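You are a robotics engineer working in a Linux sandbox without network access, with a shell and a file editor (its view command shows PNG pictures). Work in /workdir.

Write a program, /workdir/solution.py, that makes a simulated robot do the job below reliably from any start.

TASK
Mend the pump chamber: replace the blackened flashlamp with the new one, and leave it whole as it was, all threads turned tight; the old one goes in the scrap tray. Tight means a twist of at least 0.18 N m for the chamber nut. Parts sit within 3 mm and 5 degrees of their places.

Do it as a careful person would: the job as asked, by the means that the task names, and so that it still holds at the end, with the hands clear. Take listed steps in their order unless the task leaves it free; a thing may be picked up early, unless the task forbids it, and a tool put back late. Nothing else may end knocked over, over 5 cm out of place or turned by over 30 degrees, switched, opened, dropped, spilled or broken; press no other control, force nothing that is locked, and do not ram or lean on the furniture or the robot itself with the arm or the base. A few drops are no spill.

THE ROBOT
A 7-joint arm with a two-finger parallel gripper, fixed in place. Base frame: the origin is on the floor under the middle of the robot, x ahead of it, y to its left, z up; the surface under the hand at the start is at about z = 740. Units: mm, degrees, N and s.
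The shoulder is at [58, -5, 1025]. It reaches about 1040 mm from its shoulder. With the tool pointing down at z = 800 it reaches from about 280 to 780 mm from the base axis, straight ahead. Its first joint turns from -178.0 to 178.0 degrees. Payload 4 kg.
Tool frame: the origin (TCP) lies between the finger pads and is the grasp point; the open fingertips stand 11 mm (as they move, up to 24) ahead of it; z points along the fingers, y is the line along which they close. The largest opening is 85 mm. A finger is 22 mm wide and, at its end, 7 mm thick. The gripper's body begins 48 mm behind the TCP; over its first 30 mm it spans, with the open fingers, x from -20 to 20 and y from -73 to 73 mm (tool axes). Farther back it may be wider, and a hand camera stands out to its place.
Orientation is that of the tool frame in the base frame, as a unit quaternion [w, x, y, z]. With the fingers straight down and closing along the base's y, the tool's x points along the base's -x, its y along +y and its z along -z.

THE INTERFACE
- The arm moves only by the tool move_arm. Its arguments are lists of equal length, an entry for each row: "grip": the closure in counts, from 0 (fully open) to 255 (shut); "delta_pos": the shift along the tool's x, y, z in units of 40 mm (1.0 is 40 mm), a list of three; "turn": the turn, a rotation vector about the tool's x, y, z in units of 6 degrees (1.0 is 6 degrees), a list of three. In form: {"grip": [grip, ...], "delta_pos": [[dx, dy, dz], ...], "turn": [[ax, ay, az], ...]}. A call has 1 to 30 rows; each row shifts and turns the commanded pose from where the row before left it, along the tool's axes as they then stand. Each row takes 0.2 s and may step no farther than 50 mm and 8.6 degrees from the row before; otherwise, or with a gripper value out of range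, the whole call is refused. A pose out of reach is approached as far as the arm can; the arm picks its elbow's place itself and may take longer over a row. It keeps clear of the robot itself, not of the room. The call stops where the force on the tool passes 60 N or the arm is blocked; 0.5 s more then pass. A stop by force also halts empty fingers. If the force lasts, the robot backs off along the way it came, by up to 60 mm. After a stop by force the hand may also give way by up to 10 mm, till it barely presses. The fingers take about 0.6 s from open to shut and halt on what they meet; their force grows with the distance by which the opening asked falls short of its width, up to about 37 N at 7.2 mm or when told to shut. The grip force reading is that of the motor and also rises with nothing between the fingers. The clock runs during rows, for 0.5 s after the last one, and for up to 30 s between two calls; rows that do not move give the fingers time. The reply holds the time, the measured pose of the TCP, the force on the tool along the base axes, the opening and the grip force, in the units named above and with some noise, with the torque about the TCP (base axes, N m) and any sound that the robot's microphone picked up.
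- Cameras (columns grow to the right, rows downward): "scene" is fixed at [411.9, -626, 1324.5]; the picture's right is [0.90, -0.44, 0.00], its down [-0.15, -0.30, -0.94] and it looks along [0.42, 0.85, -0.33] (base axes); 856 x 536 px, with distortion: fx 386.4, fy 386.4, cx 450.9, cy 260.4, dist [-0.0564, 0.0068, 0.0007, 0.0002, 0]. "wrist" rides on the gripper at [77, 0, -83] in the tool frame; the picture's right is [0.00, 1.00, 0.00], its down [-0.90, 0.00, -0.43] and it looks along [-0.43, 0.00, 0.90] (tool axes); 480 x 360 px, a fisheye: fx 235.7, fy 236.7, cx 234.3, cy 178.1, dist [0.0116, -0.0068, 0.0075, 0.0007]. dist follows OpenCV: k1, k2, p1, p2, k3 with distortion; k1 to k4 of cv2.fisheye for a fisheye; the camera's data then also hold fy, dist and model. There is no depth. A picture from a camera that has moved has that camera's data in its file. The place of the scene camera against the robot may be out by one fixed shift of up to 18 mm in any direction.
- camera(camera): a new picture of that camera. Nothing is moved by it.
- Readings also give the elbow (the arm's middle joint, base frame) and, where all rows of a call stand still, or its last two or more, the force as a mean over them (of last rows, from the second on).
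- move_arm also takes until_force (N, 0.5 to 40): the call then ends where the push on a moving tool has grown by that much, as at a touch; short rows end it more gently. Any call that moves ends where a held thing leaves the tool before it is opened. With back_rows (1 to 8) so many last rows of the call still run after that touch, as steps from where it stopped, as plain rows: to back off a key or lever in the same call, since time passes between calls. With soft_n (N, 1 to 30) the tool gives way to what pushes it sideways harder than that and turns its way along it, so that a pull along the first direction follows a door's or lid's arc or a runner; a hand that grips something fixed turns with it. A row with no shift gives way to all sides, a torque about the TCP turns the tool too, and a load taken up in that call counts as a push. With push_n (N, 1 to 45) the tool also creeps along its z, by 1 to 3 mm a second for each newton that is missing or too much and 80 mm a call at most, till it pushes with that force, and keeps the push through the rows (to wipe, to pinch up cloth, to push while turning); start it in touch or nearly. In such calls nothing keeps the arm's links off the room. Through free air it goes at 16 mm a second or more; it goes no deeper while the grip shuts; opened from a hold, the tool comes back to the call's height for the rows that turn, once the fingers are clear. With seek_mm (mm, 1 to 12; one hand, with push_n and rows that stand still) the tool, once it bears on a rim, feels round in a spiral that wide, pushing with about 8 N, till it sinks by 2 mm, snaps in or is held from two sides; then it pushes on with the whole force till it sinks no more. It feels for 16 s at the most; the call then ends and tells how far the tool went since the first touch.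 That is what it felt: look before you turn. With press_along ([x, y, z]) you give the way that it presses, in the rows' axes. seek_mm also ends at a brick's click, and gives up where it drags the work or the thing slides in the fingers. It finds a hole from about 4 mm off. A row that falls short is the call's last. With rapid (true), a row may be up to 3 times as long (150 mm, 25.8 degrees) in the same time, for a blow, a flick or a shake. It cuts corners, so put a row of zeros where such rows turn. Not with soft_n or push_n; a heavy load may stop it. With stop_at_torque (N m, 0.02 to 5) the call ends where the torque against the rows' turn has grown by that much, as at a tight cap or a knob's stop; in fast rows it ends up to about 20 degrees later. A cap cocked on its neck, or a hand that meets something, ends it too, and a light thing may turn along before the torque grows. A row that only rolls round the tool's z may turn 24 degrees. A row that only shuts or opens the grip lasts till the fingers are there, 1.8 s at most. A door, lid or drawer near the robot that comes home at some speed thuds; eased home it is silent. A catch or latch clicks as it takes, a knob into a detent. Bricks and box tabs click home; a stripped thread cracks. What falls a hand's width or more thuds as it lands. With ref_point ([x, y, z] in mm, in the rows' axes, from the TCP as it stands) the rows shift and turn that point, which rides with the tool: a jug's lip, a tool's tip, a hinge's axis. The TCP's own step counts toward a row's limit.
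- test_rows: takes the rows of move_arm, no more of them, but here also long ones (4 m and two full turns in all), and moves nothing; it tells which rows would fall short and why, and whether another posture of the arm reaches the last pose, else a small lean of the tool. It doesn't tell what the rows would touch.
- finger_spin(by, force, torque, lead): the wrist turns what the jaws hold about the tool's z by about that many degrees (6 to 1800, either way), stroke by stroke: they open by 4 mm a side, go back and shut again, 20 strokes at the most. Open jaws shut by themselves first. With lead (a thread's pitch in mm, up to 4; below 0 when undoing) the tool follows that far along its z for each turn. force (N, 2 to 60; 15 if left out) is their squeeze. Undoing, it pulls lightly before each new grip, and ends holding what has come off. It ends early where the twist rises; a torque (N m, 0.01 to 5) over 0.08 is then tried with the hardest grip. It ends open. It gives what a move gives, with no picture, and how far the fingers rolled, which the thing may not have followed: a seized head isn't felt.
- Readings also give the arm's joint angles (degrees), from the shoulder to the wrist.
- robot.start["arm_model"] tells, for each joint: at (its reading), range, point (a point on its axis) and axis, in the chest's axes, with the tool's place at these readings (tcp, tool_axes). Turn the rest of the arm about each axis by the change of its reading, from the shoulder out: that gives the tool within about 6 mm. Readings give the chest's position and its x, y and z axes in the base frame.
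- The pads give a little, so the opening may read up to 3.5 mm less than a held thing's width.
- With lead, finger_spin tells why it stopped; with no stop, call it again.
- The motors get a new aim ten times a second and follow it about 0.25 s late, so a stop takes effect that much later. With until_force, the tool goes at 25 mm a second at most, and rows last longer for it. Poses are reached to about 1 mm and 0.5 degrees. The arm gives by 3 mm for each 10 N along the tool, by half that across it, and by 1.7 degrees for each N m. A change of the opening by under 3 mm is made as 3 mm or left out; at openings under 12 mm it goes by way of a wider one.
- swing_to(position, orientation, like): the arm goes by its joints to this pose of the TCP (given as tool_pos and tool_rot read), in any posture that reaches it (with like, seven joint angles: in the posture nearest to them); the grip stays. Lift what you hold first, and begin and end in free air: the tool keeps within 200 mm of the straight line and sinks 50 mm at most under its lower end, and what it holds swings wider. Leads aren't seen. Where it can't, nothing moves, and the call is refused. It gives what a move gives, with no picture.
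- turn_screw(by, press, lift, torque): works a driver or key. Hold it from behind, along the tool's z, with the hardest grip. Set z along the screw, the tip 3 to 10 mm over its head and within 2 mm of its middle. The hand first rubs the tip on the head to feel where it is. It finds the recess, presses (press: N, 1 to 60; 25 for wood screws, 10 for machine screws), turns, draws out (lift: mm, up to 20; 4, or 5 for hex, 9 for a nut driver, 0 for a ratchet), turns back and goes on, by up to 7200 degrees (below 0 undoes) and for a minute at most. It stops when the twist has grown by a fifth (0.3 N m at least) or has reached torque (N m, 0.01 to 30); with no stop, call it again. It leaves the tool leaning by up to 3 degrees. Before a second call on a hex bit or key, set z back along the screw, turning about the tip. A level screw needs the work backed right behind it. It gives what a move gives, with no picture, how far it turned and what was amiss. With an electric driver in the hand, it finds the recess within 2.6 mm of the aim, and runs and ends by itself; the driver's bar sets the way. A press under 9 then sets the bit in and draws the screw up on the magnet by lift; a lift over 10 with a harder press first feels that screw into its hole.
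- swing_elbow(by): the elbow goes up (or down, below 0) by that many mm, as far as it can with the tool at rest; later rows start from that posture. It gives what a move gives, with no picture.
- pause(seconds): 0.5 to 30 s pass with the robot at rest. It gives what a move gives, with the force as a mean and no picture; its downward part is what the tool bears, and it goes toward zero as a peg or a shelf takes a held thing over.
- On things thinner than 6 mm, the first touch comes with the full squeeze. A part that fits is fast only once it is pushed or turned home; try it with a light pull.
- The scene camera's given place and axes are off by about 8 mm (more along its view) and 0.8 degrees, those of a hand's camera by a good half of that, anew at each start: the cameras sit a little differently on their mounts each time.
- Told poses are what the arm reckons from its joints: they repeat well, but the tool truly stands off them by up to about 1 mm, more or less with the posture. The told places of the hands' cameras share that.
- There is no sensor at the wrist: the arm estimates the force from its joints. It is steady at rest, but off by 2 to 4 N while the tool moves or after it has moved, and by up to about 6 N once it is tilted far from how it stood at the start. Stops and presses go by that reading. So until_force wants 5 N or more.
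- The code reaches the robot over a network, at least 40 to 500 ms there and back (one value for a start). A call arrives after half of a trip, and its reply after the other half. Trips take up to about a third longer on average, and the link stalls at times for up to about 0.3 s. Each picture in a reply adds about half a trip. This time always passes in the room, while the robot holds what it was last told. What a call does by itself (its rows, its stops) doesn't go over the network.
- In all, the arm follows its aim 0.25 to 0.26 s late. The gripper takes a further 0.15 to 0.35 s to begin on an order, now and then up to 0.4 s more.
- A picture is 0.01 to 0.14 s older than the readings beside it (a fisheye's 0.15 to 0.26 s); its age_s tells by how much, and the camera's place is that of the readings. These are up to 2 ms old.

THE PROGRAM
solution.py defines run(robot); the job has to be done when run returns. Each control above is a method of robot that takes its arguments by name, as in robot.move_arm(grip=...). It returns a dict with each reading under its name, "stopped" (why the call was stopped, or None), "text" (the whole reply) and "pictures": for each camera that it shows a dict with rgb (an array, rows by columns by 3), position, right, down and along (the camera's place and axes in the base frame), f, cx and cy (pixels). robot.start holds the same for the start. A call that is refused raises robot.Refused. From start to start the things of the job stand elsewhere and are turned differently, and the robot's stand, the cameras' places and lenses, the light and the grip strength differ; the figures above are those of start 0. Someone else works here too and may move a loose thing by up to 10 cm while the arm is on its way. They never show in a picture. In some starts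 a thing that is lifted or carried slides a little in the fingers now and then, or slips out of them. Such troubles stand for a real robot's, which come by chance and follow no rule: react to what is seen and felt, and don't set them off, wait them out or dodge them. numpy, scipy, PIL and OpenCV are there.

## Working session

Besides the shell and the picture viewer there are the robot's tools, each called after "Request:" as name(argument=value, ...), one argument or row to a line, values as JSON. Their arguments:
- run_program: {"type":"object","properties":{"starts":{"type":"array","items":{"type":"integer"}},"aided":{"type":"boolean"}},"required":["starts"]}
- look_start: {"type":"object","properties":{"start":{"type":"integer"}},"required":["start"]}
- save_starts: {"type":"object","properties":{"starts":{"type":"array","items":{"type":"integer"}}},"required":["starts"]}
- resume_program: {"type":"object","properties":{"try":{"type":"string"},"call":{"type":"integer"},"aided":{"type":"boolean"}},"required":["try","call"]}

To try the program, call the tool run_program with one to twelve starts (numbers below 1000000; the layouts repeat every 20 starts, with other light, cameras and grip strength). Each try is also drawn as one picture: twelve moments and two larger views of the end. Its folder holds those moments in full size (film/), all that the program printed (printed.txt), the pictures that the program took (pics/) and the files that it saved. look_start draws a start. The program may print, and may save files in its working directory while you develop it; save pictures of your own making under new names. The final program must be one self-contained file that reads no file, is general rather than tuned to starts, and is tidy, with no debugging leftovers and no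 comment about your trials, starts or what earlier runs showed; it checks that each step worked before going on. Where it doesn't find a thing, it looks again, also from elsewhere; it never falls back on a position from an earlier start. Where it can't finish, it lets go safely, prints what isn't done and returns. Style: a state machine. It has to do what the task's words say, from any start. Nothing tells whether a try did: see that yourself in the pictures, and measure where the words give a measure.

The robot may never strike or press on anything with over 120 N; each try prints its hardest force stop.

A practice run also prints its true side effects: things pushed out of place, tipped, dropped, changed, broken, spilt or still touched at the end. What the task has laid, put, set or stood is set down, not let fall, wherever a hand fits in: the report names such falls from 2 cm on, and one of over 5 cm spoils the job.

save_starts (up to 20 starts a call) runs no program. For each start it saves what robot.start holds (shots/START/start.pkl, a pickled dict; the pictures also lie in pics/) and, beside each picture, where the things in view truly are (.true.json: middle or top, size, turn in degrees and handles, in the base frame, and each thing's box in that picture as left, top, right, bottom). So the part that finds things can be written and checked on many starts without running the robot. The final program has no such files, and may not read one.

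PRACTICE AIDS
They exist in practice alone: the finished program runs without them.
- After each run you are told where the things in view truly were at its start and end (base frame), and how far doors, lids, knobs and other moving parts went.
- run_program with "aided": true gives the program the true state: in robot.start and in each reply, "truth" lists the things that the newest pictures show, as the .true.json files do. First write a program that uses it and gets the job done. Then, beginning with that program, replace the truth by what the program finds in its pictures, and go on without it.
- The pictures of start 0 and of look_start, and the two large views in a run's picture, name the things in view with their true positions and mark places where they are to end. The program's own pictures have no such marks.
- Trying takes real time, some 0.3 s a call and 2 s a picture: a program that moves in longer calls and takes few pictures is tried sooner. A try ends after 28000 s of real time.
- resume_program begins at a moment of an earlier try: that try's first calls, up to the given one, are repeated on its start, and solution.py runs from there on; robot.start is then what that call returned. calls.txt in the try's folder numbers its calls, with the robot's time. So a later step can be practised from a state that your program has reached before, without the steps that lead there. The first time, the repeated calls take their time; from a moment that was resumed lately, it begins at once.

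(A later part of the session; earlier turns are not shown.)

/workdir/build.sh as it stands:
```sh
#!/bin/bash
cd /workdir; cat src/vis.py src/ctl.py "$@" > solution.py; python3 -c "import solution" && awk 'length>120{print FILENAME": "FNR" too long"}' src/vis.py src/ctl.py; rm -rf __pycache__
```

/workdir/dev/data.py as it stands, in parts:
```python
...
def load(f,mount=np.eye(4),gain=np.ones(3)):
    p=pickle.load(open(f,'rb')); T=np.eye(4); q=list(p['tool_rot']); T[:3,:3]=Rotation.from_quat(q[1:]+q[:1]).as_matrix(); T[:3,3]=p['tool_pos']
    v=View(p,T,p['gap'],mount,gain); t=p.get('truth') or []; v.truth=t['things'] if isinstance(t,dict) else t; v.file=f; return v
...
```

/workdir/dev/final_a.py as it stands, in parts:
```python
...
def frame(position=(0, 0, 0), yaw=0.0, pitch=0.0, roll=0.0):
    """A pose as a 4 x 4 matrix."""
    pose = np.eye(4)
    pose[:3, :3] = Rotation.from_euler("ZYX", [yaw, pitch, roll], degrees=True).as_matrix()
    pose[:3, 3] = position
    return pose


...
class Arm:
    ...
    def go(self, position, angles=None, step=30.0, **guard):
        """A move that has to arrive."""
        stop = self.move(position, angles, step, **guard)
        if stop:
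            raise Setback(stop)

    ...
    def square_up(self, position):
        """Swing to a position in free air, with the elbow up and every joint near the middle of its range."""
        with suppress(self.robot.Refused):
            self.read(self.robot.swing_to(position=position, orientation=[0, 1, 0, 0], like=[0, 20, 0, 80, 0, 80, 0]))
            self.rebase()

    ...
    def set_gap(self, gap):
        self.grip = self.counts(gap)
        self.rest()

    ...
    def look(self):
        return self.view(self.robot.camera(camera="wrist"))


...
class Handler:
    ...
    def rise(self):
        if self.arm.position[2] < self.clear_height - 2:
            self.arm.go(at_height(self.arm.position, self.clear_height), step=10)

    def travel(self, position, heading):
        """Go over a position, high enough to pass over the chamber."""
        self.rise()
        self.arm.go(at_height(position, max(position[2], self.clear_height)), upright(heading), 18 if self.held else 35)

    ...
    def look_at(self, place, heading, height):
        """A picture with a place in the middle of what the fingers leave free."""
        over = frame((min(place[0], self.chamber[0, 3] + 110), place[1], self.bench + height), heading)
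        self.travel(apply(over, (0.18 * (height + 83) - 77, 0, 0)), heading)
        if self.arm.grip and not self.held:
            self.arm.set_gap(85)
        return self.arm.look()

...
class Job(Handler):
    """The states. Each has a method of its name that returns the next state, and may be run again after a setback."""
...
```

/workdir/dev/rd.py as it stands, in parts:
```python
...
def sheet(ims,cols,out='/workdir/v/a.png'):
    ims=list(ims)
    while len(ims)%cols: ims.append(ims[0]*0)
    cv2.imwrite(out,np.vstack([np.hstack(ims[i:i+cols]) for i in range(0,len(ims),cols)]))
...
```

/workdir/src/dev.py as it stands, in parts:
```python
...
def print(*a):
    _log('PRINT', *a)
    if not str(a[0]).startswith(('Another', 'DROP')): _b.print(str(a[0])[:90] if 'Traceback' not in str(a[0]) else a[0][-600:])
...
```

Request:
run_program(
  starts=[2003,2004,2005,2006,2007,2008,2009,2010,2011,2017,2018,2021],
)

```text
start 2003: the program ran to its end; ended at 31 s after 14 calls; force stops 0; side effects: none; picture: runs/037_start2003/film.png
truly, at the start (base frame, mm): new flashlamp middle [497.0, -231.0, 746.0], turned -63.0 degrees; chamber cover middle [540.0, -20.0, 783.0], turned -90.0 degrees; chamber nut middle [540.0, 61.0, 808.0], turned -90.0 degrees; chamber nut middle [540.0, -101.0, 808.0], turned -90.0 degrees; scrap tray top [659.0, 249.0, 744.0], turned -94.0 degrees; scrap tray middle [659.0, 249.0, 751.0], turned -94.0 degrees; blue lens cap middle [509.0, 392.0, 746.0], turned -90.0 degrees; pump chamber leaflet middle [841.0, -131.0, 873.0], turned -91.0 degrees; yellow lens cap middle [445.0, 392.0, 746.0], turned -90.0 degrees; red lens cap middle [573.0, 392.0, 746.0], turned -90.0 degrees
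truly, at the end (base frame, mm): new flashlamp middle [497.0, -231.0, 746.0], turned -63.0 degrees; chamber cover middle [540.0, -20.0, 783.0], turned -90.0 degrees; chamber nut middle [540.0, 61.0, 808.0], turned -90.0 degrees; chamber nut middle [540.0, -101.0, 808.0], turned -90.0 degrees; scrap tray top [659.0, 249.0, 744.0], turned -94.0 degrees
Stopped: the pump chamber is nowhere to be seen. Not done: find the chamber; measure the chamber; find the new lamp and the scrap tray; take off the nuts; take off the cover; take out the reflector; find the red contact; lay the old lamp in the scrap tray; fit the new lamp; put back the reflector; put back the cover; set the nuts on their studs; screw the nuts down; turn the nuts tight; look the work over.

start 2004: the program ran to its end; ended at 1714 s after 483 calls; force stops 0; side effects: none; picture: runs/037_start2004/film.png
truly, at the start (base frame, mm): new flashlamp middle [518.0, -173.0, 746.0], turned -1.0 degrees; chamber cover middle [490.0, -20.0, 783.0], turned -90.0 degrees; chamber nut middle [490.0, 61.0, 808.0], turned -90.0 degrees; chamber nut middle [490.0, -101.0, 808.0], turned -90.0 degrees; scrap tray top [602.0, 165.0, 744.0], turned -73.0 degrees
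truly, at the end (base frame, mm): chamber cover middle [491.0, -20.0, 783.0], turned -90.0 degrees; chamber nut middle [490.0, 61.0, 808.0], turned 63.0 degrees; chamber nut middle [490.0, -101.0, 808.0], turned -52.0 degrees; blackened flashlamp middle [601.0, 164.0, 750.0], turned -74.0 degrees; scrap tray top [602.0, 165.0, 744.0], turned -73.0 degrees; scrap tray middle [602.0, 165.0, 751.0], turned -73.0 degrees; pump chamber leaflet middle [804.0, -133.0, 873.0], turned -84.0 degrees
Another go to take off the nuts: stopped in row 24: the held thing left the tool; the commanded pose is now the measured one
The new lamp is in, the chamber is shut and tight, and the old lamp is in the scrap tray.

start 2005: the program ran to its end; ended at 1652 s after 446 calls; force stops 0; side effects: none; picture: runs/037_start2005/film.png
truly, at the start (base frame, mm): new flashlamp middle [619.0, -120.0, 746.0], turned 58.0 degrees; chamber cover middle [540.0, 30.0, 783.0], turned -90.0 degrees; chamber nut middle [540.0, 111.0, 808.0], turned -90.0 degrees; chamber nut middle [540.0, -51.0, 808.0], turned -90.0 degrees; scrap tray top [564.0, 305.0, 744.0], turned -54.0 degrees; scrap tray middle [564.0, 305.0, 751.0], turned -54.0 degrees; yellow lens cap middle [445.0, 442.0, 746.0], turned -90.0 degrees; blue lens cap middle [509.0, 442.0, 746.0], turned -90.0 degrees; red lens cap middle [573.0, 442.0, 746.0], turned -90.0 degrees
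truly, at the end (base frame, mm): chamber cover middle [539.0, 30.0, 783.0], turned -90.0 degrees; chamber nut middle [540.0, 111.0, 808.0], turned 60.0 degrees; chamber nut middle [540.0, -51.0, 808.0], turned 19.0 degrees; blackened flashlamp middle [567.0, 308.0, 750.0], turned -54.0 degrees; scrap tray top [564.0, 305.0, 744.0], turned -54.0 degrees; pump chamber leaflet middle [813.0, -85.0, 873.0], turned -87.0 degrees; scrap tray middle [564.0, 305.0, 751.0], turned -54.0 degrees
Another go to put back the reflector: the reflector is no longer between the fingers
The new lamp is in, the chamber is shut and tight, and the old lamp is in the scrap tray.

start 2006: the program ran to its end; ended at 1533 s after 434 calls; force stops 0; side effects: none; picture: runs/037_start2006/film.png
truly, at the start (base frame, mm): new flashlamp middle [517.0, -149.0, 746.0], turned -116.0 degrees; chamber cover middle [590.0, 30.0, 783.0], turned -90.0 degrees; chamber nut middle [590.0, 111.0, 808.0], turned -90.0 degrees; chamber nut middle [590.0, -51.0, 808.0], turned -90.0 degrees; scrap tray top [657.0, 263.0, 744.0], turned -126.0 degrees; yellow lens cap middle [495.0, 442.0, 746.0], turned -90.0 degrees; blue lens cap middle [559.0, 442.0, 746.0], turned -90.0 degrees; red lens cap middle [623.0, 442.0, 746.0], turned -90.0 degrees; scrap tray middle [657.0, 263.0, 751.0], turned -126.0 degrees; purple lens cap middle [687.0, 442.0, 746.0], turned -90.0 degrees
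truly, at the end (base frame, mm): chamber cover middle [590.0, 30.0, 783.0], turned -90.0 degrees; chamber nut middle [590.0, 111.0, 808.0], turned 40.0 degrees; chamber nut middle [590.0, -51.0, 808.0], turned -77.0 degrees; blackened flashlamp middle [661.0, 261.0, 750.0], turned -126.0 degrees; scrap tray top [657.0, 263.0, 744.0], turned -126.0 degrees; scrap tray middle [657.0, 263.0, 751.0], turned -126.0 degrees; pump chamber leaflet middle [868.0, -83.0, 873.0], turned -86.0 degrees
The new lamp is in, the chamber is shut and tight, and the old lamp is in the scrap tray.

start 2007: the program ran to its end; ended at 1515 s after 440 calls; force stops 0; side effects: none; picture: runs/037_start2007/film.png
truly, at the start (base frame, mm): new flashlamp middle [494.0, -199.0, 746.0], turned 80.0 degrees; chamber cover middle [540.0, -20.0, 783.0], turned -90.0 degrees; chamber nut middle [540.0, 61.0, 808.0], turned -90.0 degrees; chamber nut middle [540.0, -101.0, 808.0], turned -90.0 degrees; scrap tray top [645.0, 229.0, 744.0], turned -98.0 degrees; yellow lens cap middle [445.0, 392.0, 746.0], turned -90.0 degrees; blue lens cap middle [509.0, 392.0, 746.0], turned -90.0 degrees; red lens cap middle [573.0, 392.0, 746.0], turned -90.0 degrees; purple lens cap middle [637.0, 392.0, 746.0], turned -90.0 degrees; scrap tray middle [645.0, 229.0, 751.0], turned -98.0 degrees; green lens cap middle [701.0, 392.0, 746.0], turned -90.0 degrees
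truly, at the end (base frame, mm): chamber cover middle [540.0, -20.0, 783.0], turned -90.0 degrees; chamber nut middle [540.0, 61.0, 808.0], turned 42.0 degrees; chamber nut middle [540.0, -101.0, 808.0], turned 2.0 degrees; blackened flashlamp middle [648.0, 229.0, 750.0], turned -98.0 degrees; scrap tray top [645.0, 229.0, 744.0], turned -98.0 degrees; scrap tray middle [645.0, 229.0, 751.0], turned -98.0 degrees; pump chamber leaflet middle [827.0, -137.0, 873.0], turned -92.0 degrees
Another go to put back the reflector: the reflector is no longer between the fingers
The new lamp is in, the chamber is shut and tight, and the old lamp is in the scrap tray.

start 2008: the program ran to its end; ended at 1544 s after 444 calls; force stops 0; side effects: none; picture: runs/037_start2008/film.png
truly, at the start (base frame, mm): new flashlamp middle [650.0, 23.0, 746.0], turned 147.0 degrees; chamber cover middle [540.0, 80.0, 783.0], turned -90.0 degrees; chamber nut middle [540.0, 161.0, 808.0], turned -90.0 degrees; chamber nut middle [540.0, -1.0, 808.0], turned -90.0 degrees; scrap tray top [624.0, 354.0, 744.0], turned -83.0 degrees
truly, at the end (base frame, mm): chamber cover middle [541.0, 81.0, 783.0], turned -90.0 degrees; chamber nut middle [540.0, 161.0, 808.0], turned 64.0 degrees; chamber nut middle [540.0, -1.0, 808.0], turned 41.0 degrees; blackened flashlamp middle [627.0, 354.0, 750.0], turned -83.0 degrees; scrap tray top [624.0, 354.0, 744.0], turned -83.0 degrees; scrap tray middle [624.0, 354.0, 751.0], turned -83.0 degrees; pump chamber leaflet middle [845.0, -32.0, 873.0], turned -90.0 degrees
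Another go to fit the new lamp: the new lamp is no longer between the fingers
The new lamp is in, the chamber is shut and tight, and the old lamp is in the scrap tray.

start 2009: the program ran to its end; ended at 1575 s after 447 calls; force stops 0; side effects: none; picture: runs/037_start2009/film.png
truly, at the start (base frame, mm): new flashlamp middle [672.0, 54.0, 746.0], turned -77.0 degrees; chamber cover middle [540.0, 80.0, 783.0], turned -90.0 degrees; chamber nut middle [540.0, 161.0, 808.0], turned -90.0 degrees; chamber nut middle [540.0, -1.0, 808.0], turned -90.0 degrees; scrap tray top [604.0, 312.0, 744.0], turned -122.0 degrees
truly, at the end (base frame, mm): chamber cover middle [541.0, 79.0, 783.0], turned -90.0 degrees; chamber nut middle [540.0, 161.0, 808.0], turned 60.0 degrees; chamber nut middle [540.0, -1.0, 808.0], turned -140.0 degrees; blackened flashlamp middle [608.0, 309.0, 750.0], turned -122.0 degrees; scrap tray top [604.0, 312.0, 744.0], turned -122.0 degrees; scrap tray middle [604.0, 312.0, 751.0], turned -122.0 degrees; pump chamber leaflet middle [820.0, -26.0, 873.0], turned -87.0 degrees
Another go to set the nuts on their studs: the nut is no longer between the fingers
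The new lamp is in, the chamber is shut and tight, and the old lamp is in the scrap tray.

start 2010: the program ran to its end; ended at 1550 s after 425 calls; force stops 0; side effects: none; picture: runs/037_start2010/film.png
truly, at the start (base frame, mm): new flashlamp middle [631.0, -120.0, 746.0], turned -136.0 degrees; chamber cover middle [540.0, -20.0, 783.0], turned -90.0 degrees; chamber nut middle [540.0, 61.0, 808.0], turned -90.0 degrees; chamber nut middle [540.0, -101.0, 808.0], turned -90.0 degrees; scrap tray top [658.0, 264.0, 744.0], turned -72.0 degrees; scrap tray middle [658.0, 264.0, 751.0], turned -72.0 degrees; yellow lens cap middle [445.0, 392.0, 746.0], turned -90.0 degrees
truly, at the end (base frame, mm): chamber cover middle [541.0, -20.0, 783.0], turned -90.0 degrees; chamber nut middle [540.0, 61.0, 808.0], turned 41.0 degrees; chamber nut middle [540.0, -101.0, 808.0], turned -3.0 degrees; blackened flashlamp middle [661.0, 264.0, 750.0], turned -72.0 degrees; scrap tray top [658.0, 264.0, 744.0], turned -72.0 degrees; scrap tray middle [658.0, 264.0, 751.0], turned -72.0 degrees; pump chamber leaflet middle [860.0, -133.0, 873.0], turned -88.0 degrees
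The new lamp is in, the chamber is shut and tight, and the old lamp is in the scrap tray.

start 2011: the program ran to its end; ended at 1659 s after 441 calls; force stops 0; side effects: none; picture: runs/037_start2011/film.png
truly, at the start (base frame, mm): new flashlamp middle [652.0, -266.0, 746.0], turned 116.0 degrees; chamber cover middle [640.0, -70.0, 783.0], turned -90.0 degrees; chamber nut middle [640.0, 11.0, 808.0], turned -90.0 degrees; chamber nut middle [640.0, -151.0, 808.0], turned -90.0 degrees; scrap tray top [755.0, 207.0, 744.0], turned -75.0 degrees
truly, at the end (base frame, mm): chamber cover middle [640.0, -71.0, 783.0], turned -90.0 degrees; chamber nut middle [640.0, 11.0, 808.0], turned 143.0 degrees; chamber nut middle [640.0, -151.0, 808.0], turned 43.0 degrees; blackened flashlamp middle [758.0, 209.0, 750.0], turned -75.0 degrees; scrap tray top [754.0, 207.0, 744.0], turned -76.0 degrees; pump chamber leaflet middle [941.0, -174.0, 873.0], turned -90.0 degrees; scrap tray middle [754.0, 207.0, 751.0], turned -76.0 degrees
The new lamp is in, the chamber is shut and tight, and the old lamp is in the scrap tray.

start 2017: the program ran to its end; ended at 1529 s after 428 calls; force stops 0; side effects: none; picture: runs/037_start2017/film.png
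truly, at the start (base frame, mm): new flashlamp middle [381.0, -110.0, 746.0], turned -5.0 degrees; chamber cover middle [440.0, 30.0, 783.0], turned -90.0 degrees; chamber nut middle [440.0, 111.0, 808.0], turned -90.0 degrees; chamber nut middle [440.0, -51.0, 808.0], turned -90.0 degrees; scrap tray top [540.0, 169.0, 744.0], turned -83.0 degrees; yellow lens cap middle [345.0, 442.0, 746.0], turned -90.0 degrees; blue lens cap middle [409.0, 442.0, 746.0], turned -90.0 degrees; red lens cap middle [473.0, 442.0, 746.0], turned -90.0 degrees; scrap tray middle [540.0, 169.0, 751.0], turned -83.0 degrees; purple lens cap middle [537.0, 442.0, 746.0], turned -90.0 degrees
truly, at the end (base frame, mm): chamber cover middle [440.0, 30.0, 783.0], turned -90.0 degrees; chamber nut middle [440.0, 111.0, 808.0], turned 92.0 degrees; chamber nut middle [440.0, -51.0, 808.0], turned 45.0 degrees; blackened flashlamp middle [543.0, 169.0, 750.0], turned -83.0 degrees; scrap tray top [540.0, 169.0, 744.0], turned -83.0 degrees; scrap tray middle [540.0, 169.0, 751.0], turned -83.0 degrees; pump chamber leaflet middle [738.0, -79.0, 873.0], turned -89.0 degrees
The new lamp is in, the chamber is shut and tight, and the old lamp is in the scrap tray.

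start 2018: the program ran to its end; ended at 637 s after 140 calls; force stops 0; side effects: none; picture: runs/037_start2018/film.png
truly, at the start (base frame, mm): new flashlamp middle [571.0, 36.0, 746.0], turned 134.0 degrees; chamber cover middle [440.0, -20.0, 783.0], turned -90.0 degrees; chamber nut middle [440.0, 61.0, 808.0], turned -90.0 degrees; chamber nut middle [440.0, -101.0, 808.0], turned -90.0 degrees; scrap tray top [561.0, 256.0, 744.0], turned -67.0 degrees; pump chamber leaflet middle [744.0, -135.0, 873.0], turned -90.0 degrees; scrap tray middle [561.0, 256.0, 751.0], turned -67.0 degrees
truly, at the end (base frame, mm): new flashlamp middle [571.0, 36.0, 746.0], turned 134.0 degrees; chamber cover middle [440.0, -20.0, 783.0], turned -90.0 degrees; chamber nut middle [519.0, 133.0, 753.0], turned -57.0 degrees; chamber nut middle [529.0, -130.0, 747.0], turned 42.0 degrees; scrap tray top [561.0, 256.0, 744.0], turned -67.0 degrees; scrap tray middle [561.0, 256.0, 751.0], turned -67.0 degrees; red lens cap middle [473.0, 392.0, 746.0], turned -90.0 degrees; pump chamber leaflet middle [744.0, -135.0, 873.0], turned -90.0 degrees; purple lens cap middle [537.0, 392.0, 746.0], turned -90.0 degrees; blue lens cap middle [409.0, 392.0, 746.0], turned -90.0 degrees; microscope leaflet middle [751.0, 310.0, 873.0], turned 90.0 degrees; green lens cap middle [601.0, 392.0, 746.0], turned -90.0 degrees; yellow lens cap middle [345.0, 392.0, 746.0], turned -90.0 degrees
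Another go to take off the nuts: stopped in row 25: the held thing left the tool; the commanded pose is now the measured one
Stopped: the nut is nowhere to be seen. Not done: take off the nuts; take off the cover; take out the reflector; find the red contact; lay the old lamp in the scrap tray; fit the new lamp; put back the reflector; put back the cover; set the nuts on their studs; screw the nuts down; turn the nuts tight; look the work over.

start 2021: the program ran to its end; ended at 1704 s after 484 calls; force stops 0; side effects: none; picture: runs/037_start2021/film.png
truly, at the start (base frame, mm): new flashlamp middle [486.0, -323.0, 746.0], turned 136.0 degrees; chamber cover middle [490.0, -20.0, 783.0], turned -90.0 degrees; chamber nut middle [490.0, 61.0, 808.0], turned -90.0 degrees; chamber nut middle [490.0, -101.0, 808.0], turned -90.0 degrees; scrap tray top [581.0, 213.0, 744.0], turned -119.0 degrees
truly, at the end (base frame, mm): chamber cover middle [490.0, -20.0, 783.0], turned -90.0 degrees; chamber nut middle [490.0, 61.0, 808.0], turned 16.0 degrees; chamber nut middle [490.0, -101.0, 808.0], turned 21.0 degrees; blackened flashlamp middle [581.0, 213.0, 750.0], turned -119.0 degrees; scrap tray top [581.0, 213.0, 744.0], turned -119.0 degrees; scrap tray middle [581.0, 213.0, 751.0], turned -119.0 degrees; pump chamber leaflet middle [778.0, -122.0, 873.0], turned -90.0 degrees
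Another go to take off the nuts: stopped in row 4: the held thing left the tool; the commanded pose is now the measured one
Another go to put back the cover: the fingers met something on the way down to the cover
The new lamp is in, the chamber is shut and tight, and the old lamp is in the scrap tray.
```

```bash
cd /workdir/dev; python3 - <<'E'
import glob,cv2
from rd import sheet
A=sorted(glob.glob('/workdir/runs/037_start2003/pics/*_wrist.png')); B=sorted(glob.glob('/workdir/runs/037_start2018/pics/*_wrist.png'))
print(len(A),len(B))
sheet([cv2.imread(f) for f in (A[1],A[2],A[-1],B[-9],B[-7],B[-6])],3)
E
```

```text
7 40
```

View /workdir/v/a.png

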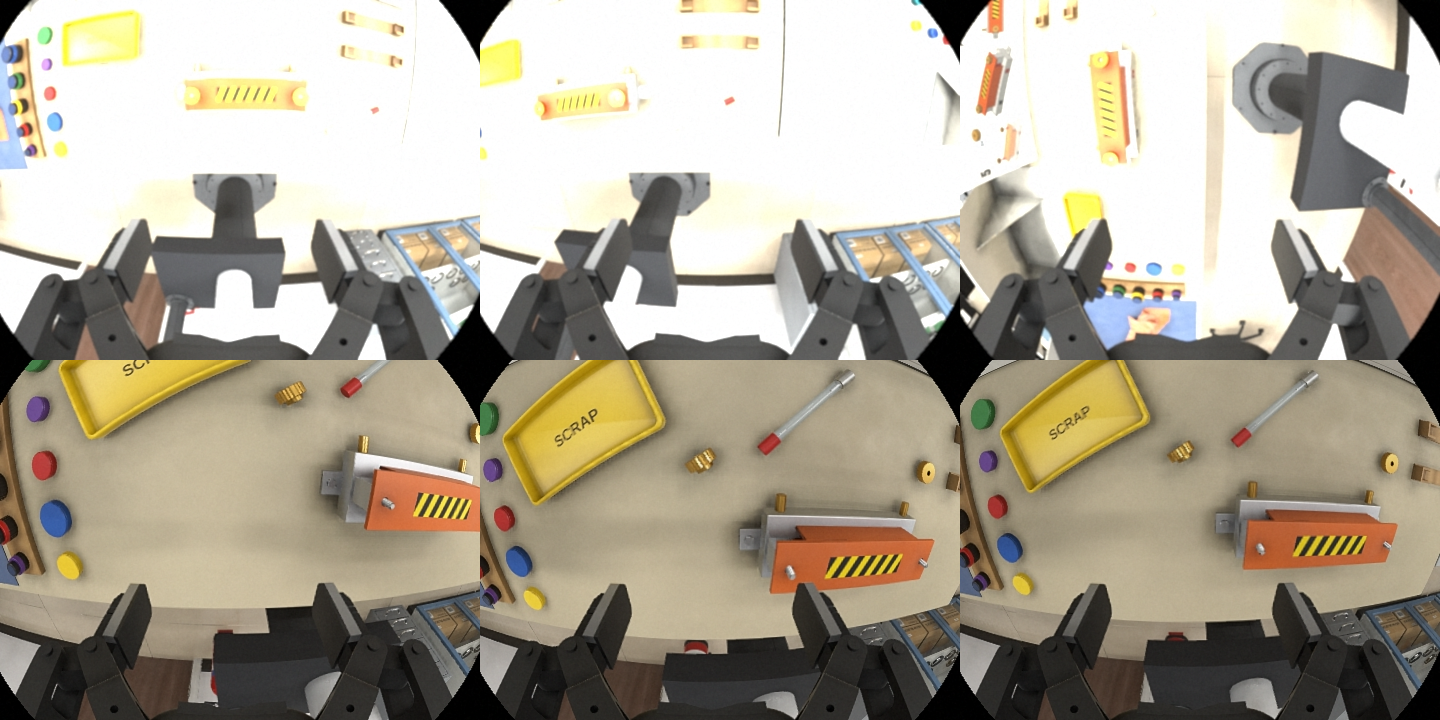

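Request:
save_starts(
  starts=[2003,3000,3001,3002,3003,3004,3005,3006,3007,3008,3009,3010,3011,3012,3013,3014,3015,3016,3017,3018],
)

```text
shots/2003: start.pkl, pics/000_scene.true.json, pics/000_wrist.true.json
shots/3000: start.pkl, pics/000_scene.true.json, pics/000_wrist.true.json
shots/3001: start.pkl, pics/000_scene.true.json, pics/000_wrist.true.json
shots/3002: start.pkl, pics/000_scene.true.json, pics/000_wrist.true.json
shots/3003: start.pkl, pics/000_scene.true.json, pics/000_wrist.true.json
shots/3004: start.pkl, pics/000_scene.true.json, pics/000_wrist.true.json
shots/3005: start.pkl, pics/000_scene.true.json, pics/000_wrist.true.json
shots/3006: start.pkl, pics/000_scene.true.json, pics/000_wrist.true.json
shots/3007: start.pkl, pics/000_scene.true.json, pics/000_wrist.true.json
shots/3008: start.pkl, pics/000_scene.true.json, pics/000_wrist.true.json
shots/3009: start.pkl, pics/000_scene.true.json, pics/000_wrist.true.json
shots/3010: start.pkl, pics/000_scene.true.json, pics/000_wrist.true.json
shots/3011: start.pkl, pics/000_scene.true.json, pics/000_wrist.true.json
shots/3012: start.pkl, pics/000_scene.true.json, pics/000_wrist.true.json
shots/3013: start.pkl, pics/000_scene.true.json, pics/000_wrist.true.json
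shots/3014: start.pkl, pics/000_scene.true.json, pics/000_wrist.true.json
shots/3015: start.pkl, pics/000_scene.true.json, pics/000_wrist.true.json
shots/3016: start.pkl, pics/000_scene.true.json, pics/000_wrist.true.json
shots/3017: start.pkl, pics/000_scene.true.json, pics/000_wrist.true.json
shots/3018: start.pkl, pics/000_scene.true.json, pics/000_wrist.true.json
```

```bash
cd /workdir/dev; cat > light.py <<'E'
import glob,cv2,numpy as np,re
R={}
for f in glob.glob('/workdir/runs/*/pics/000_wrist.png')+glob.glob('/workdir/shots/*/pics/000_wrist.png'):
    n=int(re.search(r'(\d+)/pics',f).group(1))
    if n in R: continue
    w=cv2.imread(f)[20:200,80:400]; s=cv2.imread(f.replace('wrist','scene'))
    if s is None: continue
    R[n]=(int(np.median(w)),int(100*(w.min(2)>250).mean()),int(np.median(s)),f)
L=sorted(R.items(),key=lambda kv:kv[1]); print(len(L)); print([(k,)+v[:3] for k,v in L[:6]]); print([(k,)+v[:3] for k,v in L[-16:]]); print(np.percentile([v[0] for v in R.values()],[10,50,90]))
ims=[np.hstack([cv2.resize(cv2.imread(v[3]),(280,210)),cv2.resize(cv2.imread(v[3].replace('wrist','scene')),(336,210))]) for k,v in L[-5:]+L[:1]]
from rd import sheet; sheet(ims,2)
E
python3 light.py
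```

```text
96
[(51, 103, 0, 112), (3009, 123, 0, 131), (2006, 124, 0, 151), (34, 127, 0, 138), (2008, 130, 0, 152), (49, 132, 0, 142)]
[(32, 181, 0, 158), (6, 184, 0, 137), (44, 185, 0, 111), (9, 185, 0, 119), (3002, 187, 0, 138), (2018, 190, 0, 141), (114, 192, 0, 130), (3017, 192, 0, 150), (117, 194, 0, 145), (3000, 200, 0, 99), (13, 200, 0, 157), (119, 201, 0, 145), (1, 201, 0, 157), (2004, 204, 0, 121), (21, 207, 0, 141), (2003, 255, 78, 132)]
[142.  166.5 191. ]
```

View /workdir/v/a.png

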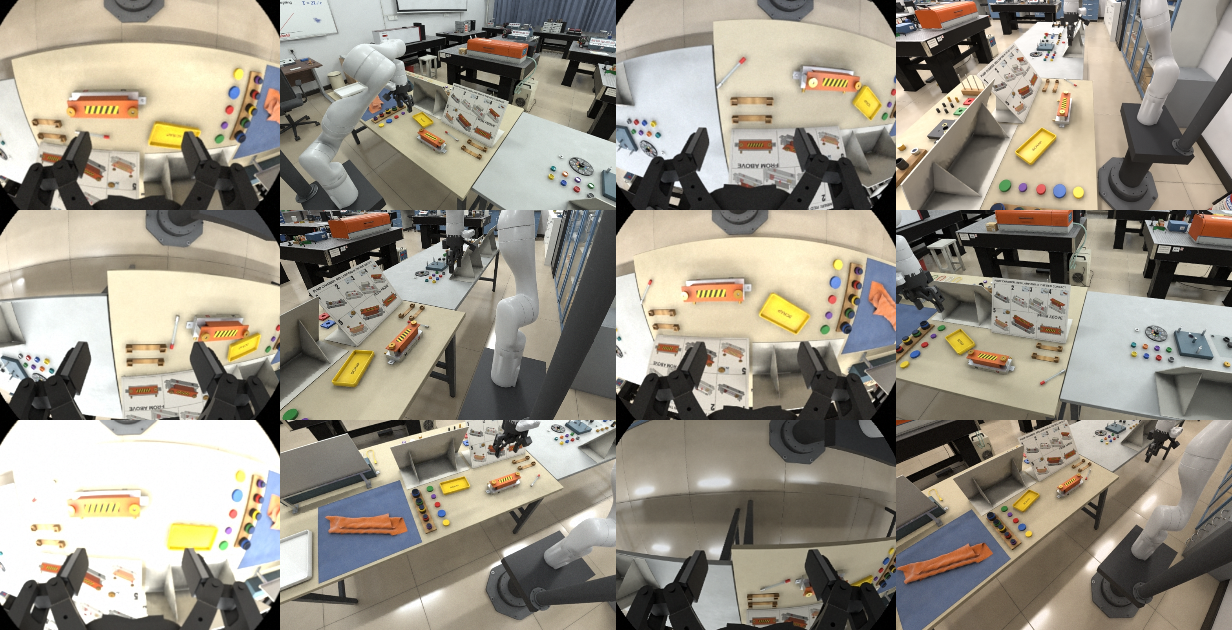

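```bash
cd /workdir; cat > src/exp5.py <<'E'


def _run(robot):
    s=Job(robot); a=s.arm; s.chamber=frame((540,-20,740),-90); a.square_up([500,0,1080])
    s.look_at(np.array([540,-20,740.]),0,170)
    for p,h in ((540,-20,852),-90),((540,-101,852),0),((497,-231,852),-63):
        s.travel(np.array(p,float),h); a.look()
    a.set_gap(24); a.go(np.array([497,-231,800.])); a.look(); a.go(np.array([497,-231,768.]),step=4); a.look(); s.rise()
    robot.pause(seconds=30); a.look()
E
./build.sh src/dev.py src/exp5.py
```

```text
(no output)
```

Request:
run_program(
  starts=[2003],
  aided=true,
)

```text
start 2003: the program ran to its end; ended at 60 s after 18 calls; force stops 0; side effects: none; picture: runs/039_start2003/film.png
truly, at the start (base frame, mm): new flashlamp middle [497.0, -231.0, 746.0], turned -63.0 degrees; chamber cover middle [540.0, -20.0, 783.0], turned -90.0 degrees; chamber nut middle [540.0, 61.0, 808.0], turned -90.0 degrees; chamber nut middle [540.0, -101.0, 808.0], turned -90.0 degrees; scrap tray top [659.0, 249.0, 744.0], turned -94.0 degrees; scrap tray middle [659.0, 249.0, 751.0], turned -94.0 degrees; blue lens cap middle [509.0, 392.0, 746.0], turned -90.0 degrees; pump chamber leaflet middle [841.0, -131.0, 873.0], turned -91.0 degrees; yellow lens cap middle [445.0, 392.0, 746.0], turned -90.0 degrees; red lens cap middle [573.0, 392.0, 746.0], turned -90.0 degrees
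truly, at the end (base frame, mm): new flashlamp middle [497.0, -231.0, 746.0], turned -63.0 degrees; chamber cover middle [540.0, -20.0, 783.0], turned -90.0 degrees; chamber nut middle [540.0, 61.0, 808.0], turned -90.0 degrees; chamber nut middle [540.0, -101.0, 808.0], turned -90.0 degrees; scrap tray top [659.0, 249.0, 744.0], turned -94.0 degrees; pump chamber leaflet middle [841.0, -131.0, 873.0], turned -91.0 degrees
```

Request:
save_starts(
  starts=[3020,3021,3022,3023,3024,3025,3026,3027,3028,3029,3030,3031,3032,3033,3034,3035,3036,3037,3038,3039],
)

```text
shots/3020: start.pkl, pics/000_scene.true.json, pics/000_wrist.true.json
shots/3021: start.pkl, pics/000_scene.true.json, pics/000_wrist.true.json
shots/3022: start.pkl, pics/000_scene.true.json, pics/000_wrist.true.json
shots/3023: start.pkl, pics/000_scene.true.json, pics/000_wrist.true.json
shots/3024: start.pkl, pics/000_scene.true.json, pics/000_wrist.true.json
shots/3025: start.pkl, pics/000_scene.true.json, pics/000_wrist.true.json
shots/3026: start.pkl, pics/000_scene.true.json, pics/000_wrist.true.json
shots/3027: start.pkl, pics/000_scene.true.json, pics/000_wrist.true.json
shots/3028: start.pkl, pics/000_scene.true.json, pics/000_wrist.true.json
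shots/3029: start.pkl, pics/000_scene.true.json, pics/000_wrist.true.json
shots/3030: start.pkl, pics/000_scene.true.json, pics/000_wrist.true.json
shots/3031: start.pkl, pics/000_scene.true.json, pics/000_wrist.true.json
shots/3032: start.pkl, pics/000_scene.true.json, pics/000_wrist.true.json
shots/3033: start.pkl, pics/000_scene.true.json, pics/000_wrist.true.json
shots/3034: start.pkl, pics/000_scene.true.json, pics/000_wrist.true.json
shots/3035: start.pkl, pics/000_scene.true.json, pics/000_wrist.true.json
shots/3036: start.pkl, pics/000_scene.true.json, pics/000_wrist.true.json
shots/3037: start.pkl, pics/000_scene.true.json, pics/000_wrist.true.json
shots/3038: start.pkl, pics/000_scene.true.json, pics/000_wrist.true.json
shots/3039: start.pkl, pics/000_scene.true.json, pics/000_wrist.true.json
```

Request:
save_starts(
  starts=[3040,3041,3042,3043,3044,3045,3046,3047,3048,3049,3050,3051,3052,3053,3054,3055,3056,3057,3058,3059],
)

```text
shots/3040: start.pkl, pics/000_scene.true.json, pics/000_wrist.true.json
shots/3041: start.pkl, pics/000_scene.true.json, pics/000_wrist.true.json
shots/3042: start.pkl, pics/000_scene.true.json, pics/000_wrist.true.json
shots/3043: start.pkl, pics/000_scene.true.json, pics/000_wrist.true.json
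shots/3044: start.pkl, pics/000_scene.true.json, pics/000_wrist.true.json
shots/3045: start.pkl, pics/000_scene.true.json, pics/000_wrist.true.json
shots/3046: start.pkl, pics/000_scene.true.json, pics/000_wrist.true.json
shots/3047: start.pkl, pics/000_scene.true.json, pics/000_wrist.true.json
shots/3048: start.pkl, pics/000_scene.true.json, pics/000_wrist.true.json
shots/3049: start.pkl, pics/000_scene.true.json, pics/000_wrist.true.json
shots/3050: start.pkl, pics/000_scene.true.json, pics/000_wrist.true.json
shots/3051: start.pkl, pics/000_scene.true.json, pics/000_wrist.true.json
shots/3052: start.pkl, pics/000_scene.true.json, pics/000_wrist.true.json
shots/3053: start.pkl, pics/000_scene.true.json, pics/000_wrist.true.json
shots/3054: start.pkl, pics/000_scene.true.json, pics/000_wrist.true.json
shots/3055: start.pkl, pics/000_scene.true.json, pics/000_wrist.true.json
shots/3056: start.pkl, pics/000_scene.true.json, pics/000_wrist.true.json
shots/3057: start.pkl, pics/000_scene.true.json, pics/000_wrist.true.json
shots/3058: start.pkl, pics/000_scene.true.json, pics/000_wrist.true.json
shots/3059: start.pkl, pics/000_scene.true.json, pics/000_wrist.true.json
```

Request:
save_starts(
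  starts=[3063,3083,3103,3123,3143,3163,3183,3203,3223,3243,3060,3061,3062,3064,3065,3066,3067,3068,3069,3070],
)

```text
shots/3063: start.pkl, pics/000_scene.true.json, pics/000_wrist.true.json
shots/3083: start.pkl, pics/000_scene.true.json, pics/000_wrist.true.json
shots/3103: start.pkl, pics/000_scene.true.json, pics/000_wrist.true.json
shots/3123: start.pkl, pics/000_scene.true.json, pics/000_wrist.true.json
shots/3143: start.pkl, pics/000_scene.true.json, pics/000_wrist.true.json
shots/3163: start.pkl, pics/000_scene.true.json, pics/000_wrist.true.json
shots/3183: start.pkl, pics/000_scene.true.json, pics/000_wrist.true.json
shots/3203: start.pkl, pics/000_scene.true.json, pics/000_wrist.true.json
shots/3223: start.pkl, pics/000_scene.true.json, pics/000_wrist.true.json
shots/3243: start.pkl, pics/000_scene.true.json, pics/000_wrist.true.json
shots/3060: start.pkl, pics/000_scene.true.json, pics/000_wrist.true.json
shots/3061: start.pkl, pics/000_scene.true.json, pics/000_wrist.true.json
shots/3062: start.pkl, pics/000_scene.true.json, pics/000_wrist.true.json
shots/3064: start.pkl, pics/000_scene.true.json, pics/000_wrist.true.json
shots/3065: start.pkl, pics/000_scene.true.json, pics/000_wrist.true.json
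shots/3066: start.pkl, pics/000_scene.true.json, pics/000_wrist.true.json
shots/3067: start.pkl, pics/000_scene.true.json, pics/000_wrist.true.json
shots/3068: start.pkl, pics/000_scene.true.json, pics/000_wrist.true.json
shots/3069: start.pkl, pics/000_scene.true.json, pics/000_wrist.true.json
shots/3070: start.pkl, pics/000_scene.true.json, pics/000_wrist.true.json
```

```bash
cd /workdir/dev; python3 light.py; python3 rd.py 038_start2003 1 2 3 4 5 6
```

```text
156
[(51, 103, 0, 112), (3009, 123, 0, 131), (2006, 124, 0, 151), (3052, 126, 0, 148), (34, 127, 0, 138), (3048, 130, 0, 144)]
[(2018, 190, 0, 141), (3053, 190, 0, 170), (3203, 191, 3, 124), (114, 192, 0, 130), (3017, 192, 0, 150), (3037, 193, 0, 149), (117, 194, 0, 145), (3062, 195, 0, 125), (3000, 200, 0, 99), (13, 200, 0, 157), (119, 201, 0, 145), (1, 201, 0, 157), (2004, 204, 0, 121), (21, 207, 0, 141), (3024, 211, 1, 153), (2003, 255, 78, 132)]
[138.5 165.  188.5]Traceback (most recent call last):
  File "/workdir/dev/rd.py", line 23, in <module>
    im=bgr(pic(run,int(n))); cv2.putText(im,n,(3,14),0,.5,(0,255,0)); ims.append(im)
           ~~~^^^^^^^^^^^^
  File "/workdir/dev/rd.py", line 6, in pic
    p=pickle.load(open(f'/workdir/runs/{run}/{n:03d}.pkl','rb')); p['rgb']=cv2.imdecode(p['png'],1)
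                  ~~~~^^^^^^^^^^^^^^^^^^^^^^^^^^^^^^^^^^^^^^^^^
FileNotFoundError: [Errno 2] No such file or directory: '/workdir/runs/038_start2003/001.pkl'
```

View /workdir/v/a.png

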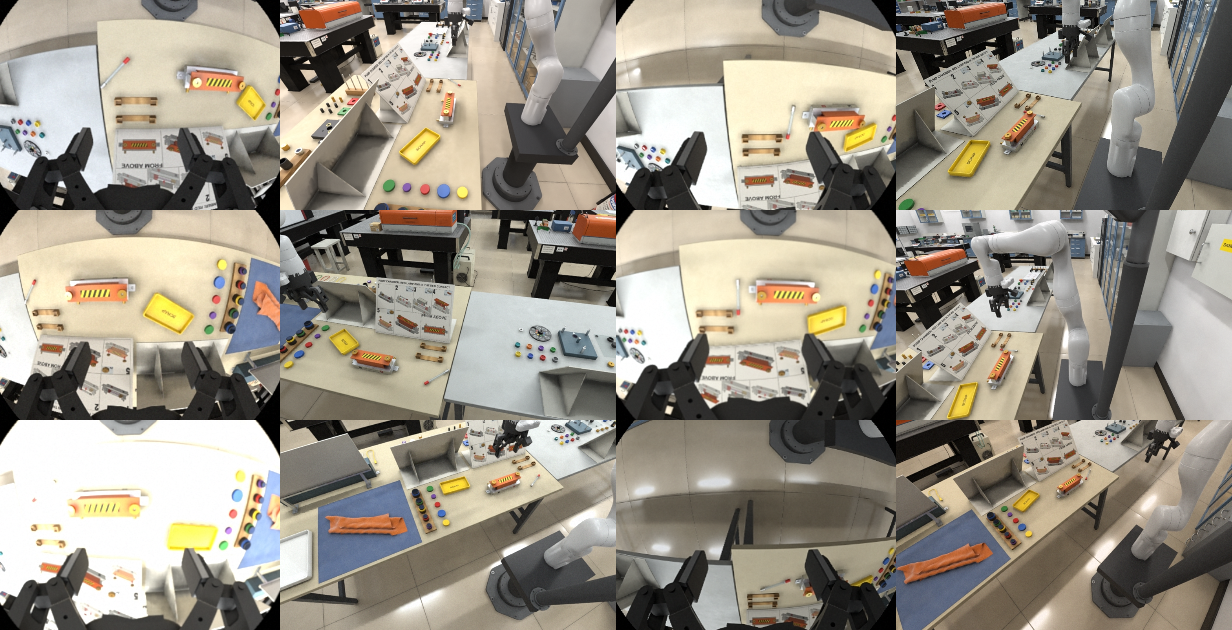

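```bash
cd /workdir/dev; python3 rd.py 039_start2003 1 2 3 4 5 6
```

```text
(no output)
```

View /workdir/v/a.png

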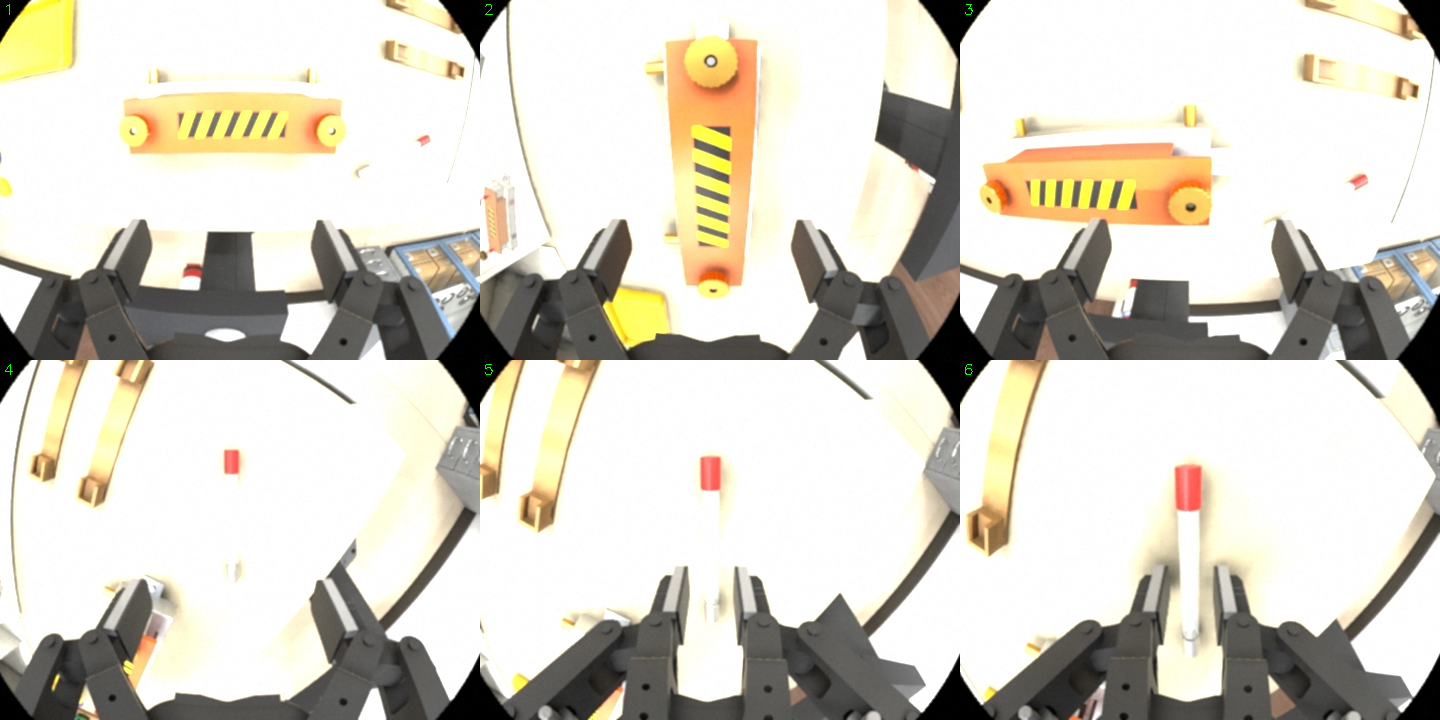

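```bash
cd /workdir/dev; cat > tr.py <<'E'
import glob,json,sys,numpy as np
def track(d):
    P=[]
    for f in sorted(glob.glob(f'/workdir/runs/{d}/pics/*_wrist.json')):
        j=json.load(open(f)); dn,al=np.array(j['down']),np.array(j['along']); x=-.903*dn-.43*al; z=-.43*dn+.903*al
        P.append((f[:-4]+'png',np.array(j['position'])-77*x+83*z,np.degrees(np.arctan2(x[1],x[0])),np.degrees(np.arccos(-z[2]/np.linalg.norm(z)))))
    return P
if __name__=='__main__':
    for f,p,h,t in track(sys.argv[1])[int(sys.argv[2]):int(sys.argv[3])]: print(f[-13:-10],np.round(p).astype(int).tolist(),round(h),round(t),end='; ')
    print()
E
python3 tr.py 037_start2018 26 33; sed -n '112,124p' ../runs/037_start2018/calls.txt | tr '\n' ';'; echo; python3 tr.py 037_start2004 14 38; python3 tr.py 037_start2011 48 64; python3 tr.py 037_start2021 80 100
```

```text
110 [338, -22, 991] 0 0; 112 [423, -22, 991] 0 0; 124 [438, 61, 852] -90 0; 127 [438, 60, 828] -90 0; 140 [438, 62, 855] -136 0; 146 [409, 182, 881] 0 0; 148 [409, 63, 881] 0 0; 
112 532.4 s move_arm;113 534.0 s move_arm;114 593.9 s finger_spin;115 595.2 s move_arm;116 595.3 s camera;117 600.7 s move_arm;118 602.5 s move_arm;119 603.7 s move_arm;120 606.5 s move_arm;121 608.5 s move_arm;122 608.6 s camera;123 610.4 s move_arm;124 610.5 s camera;
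051 [389, -23, 990] 0 0; 053 [474, -22, 990] 0 0; 067 [488, -101, 852] -90 0; 071 [488, -102, 827] -90 0; 085 [489, -99, 855] -160 0; 091 [477, -43, 880] 0 0; 094 [476, -163, 880] 0 0; 096 [537, -103, 880] 0 0; 098 [388, -22, 989] 0 0; 100 [474, -22, 990] 0 0; 112 [489, 61, 852] -90 1; 115 [489, 60, 827] -90 1; 129 [488, 62, 856] -140 0; 132 [567, 14, 855] 0 0; 136 [567, 15, 771] 0 0; 142 [566, 14, 852] 0 0; 145 [388, -22, 990] 0 0; 147 [474, -22, 990] 0 0; 150 [489, -21, 852] -90 0; 153 [489, -21, 804] -90 0; 157 [488, -21, 866] -90 0; 160 [400, -20, 870] -90 0; 166 [401, -20, 782] -90 0; 171 [400, -20, 852] -90 0; 
201 [638, -70, 797] -90 0; 206 [638, -70, 862] -90 0; 208 [556, -69, 862] -90 0; 212 [556, -70, 773] -90 0; 217 [556, -69, 852] -90 0; 220 [605, -71, 890] 0 0; 222 [717, 203, 910] 0 0; 226 [637, -69, 851] -90 0; 229 [638, -69, 799] -90 0; 233 [638, -70, 852] -90 0; 235 [751, 207, 853] -75 4; 239 [753, 208, 769] -75 2; 244 [753, 207, 851] -75 4; 248 [648, -267, 852] -64 0; 252 [651, -267, 765] -64 0; 254 [651, -267, 765] -64 0; 
317 [488, -20, 852] -90 0; 330 [399, -19, 853] -90 0; 337 [314, 40, 879] 0 0; 339 [314, -80, 880] 0 0; 341 [373, -20, 879] 0 0; 344 [410, -113, 853] -91 0; 347 [410, -112, 777] -91 0; 350 [411, -112, 778] -91 0; 353 [410, -113, 866] -91 0; 355 [488, -20, 866] -90 0; 360 [488, -19, 803] -90 0; 361 [488, -19, 803] -90 0; 366 [488, -20, 852] -90 0; 377 [580, -104, 852] -1 0; 382 [580, -103, 765] -1 0; 384 [580, -103, 765] -1 0; 387 [580, -103, 854] -1 0; 389 [489, -100, 853] -90 0; 393 [488, -100, 832] -90 0; 394 [488, -100, 832] -90 0; 
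```

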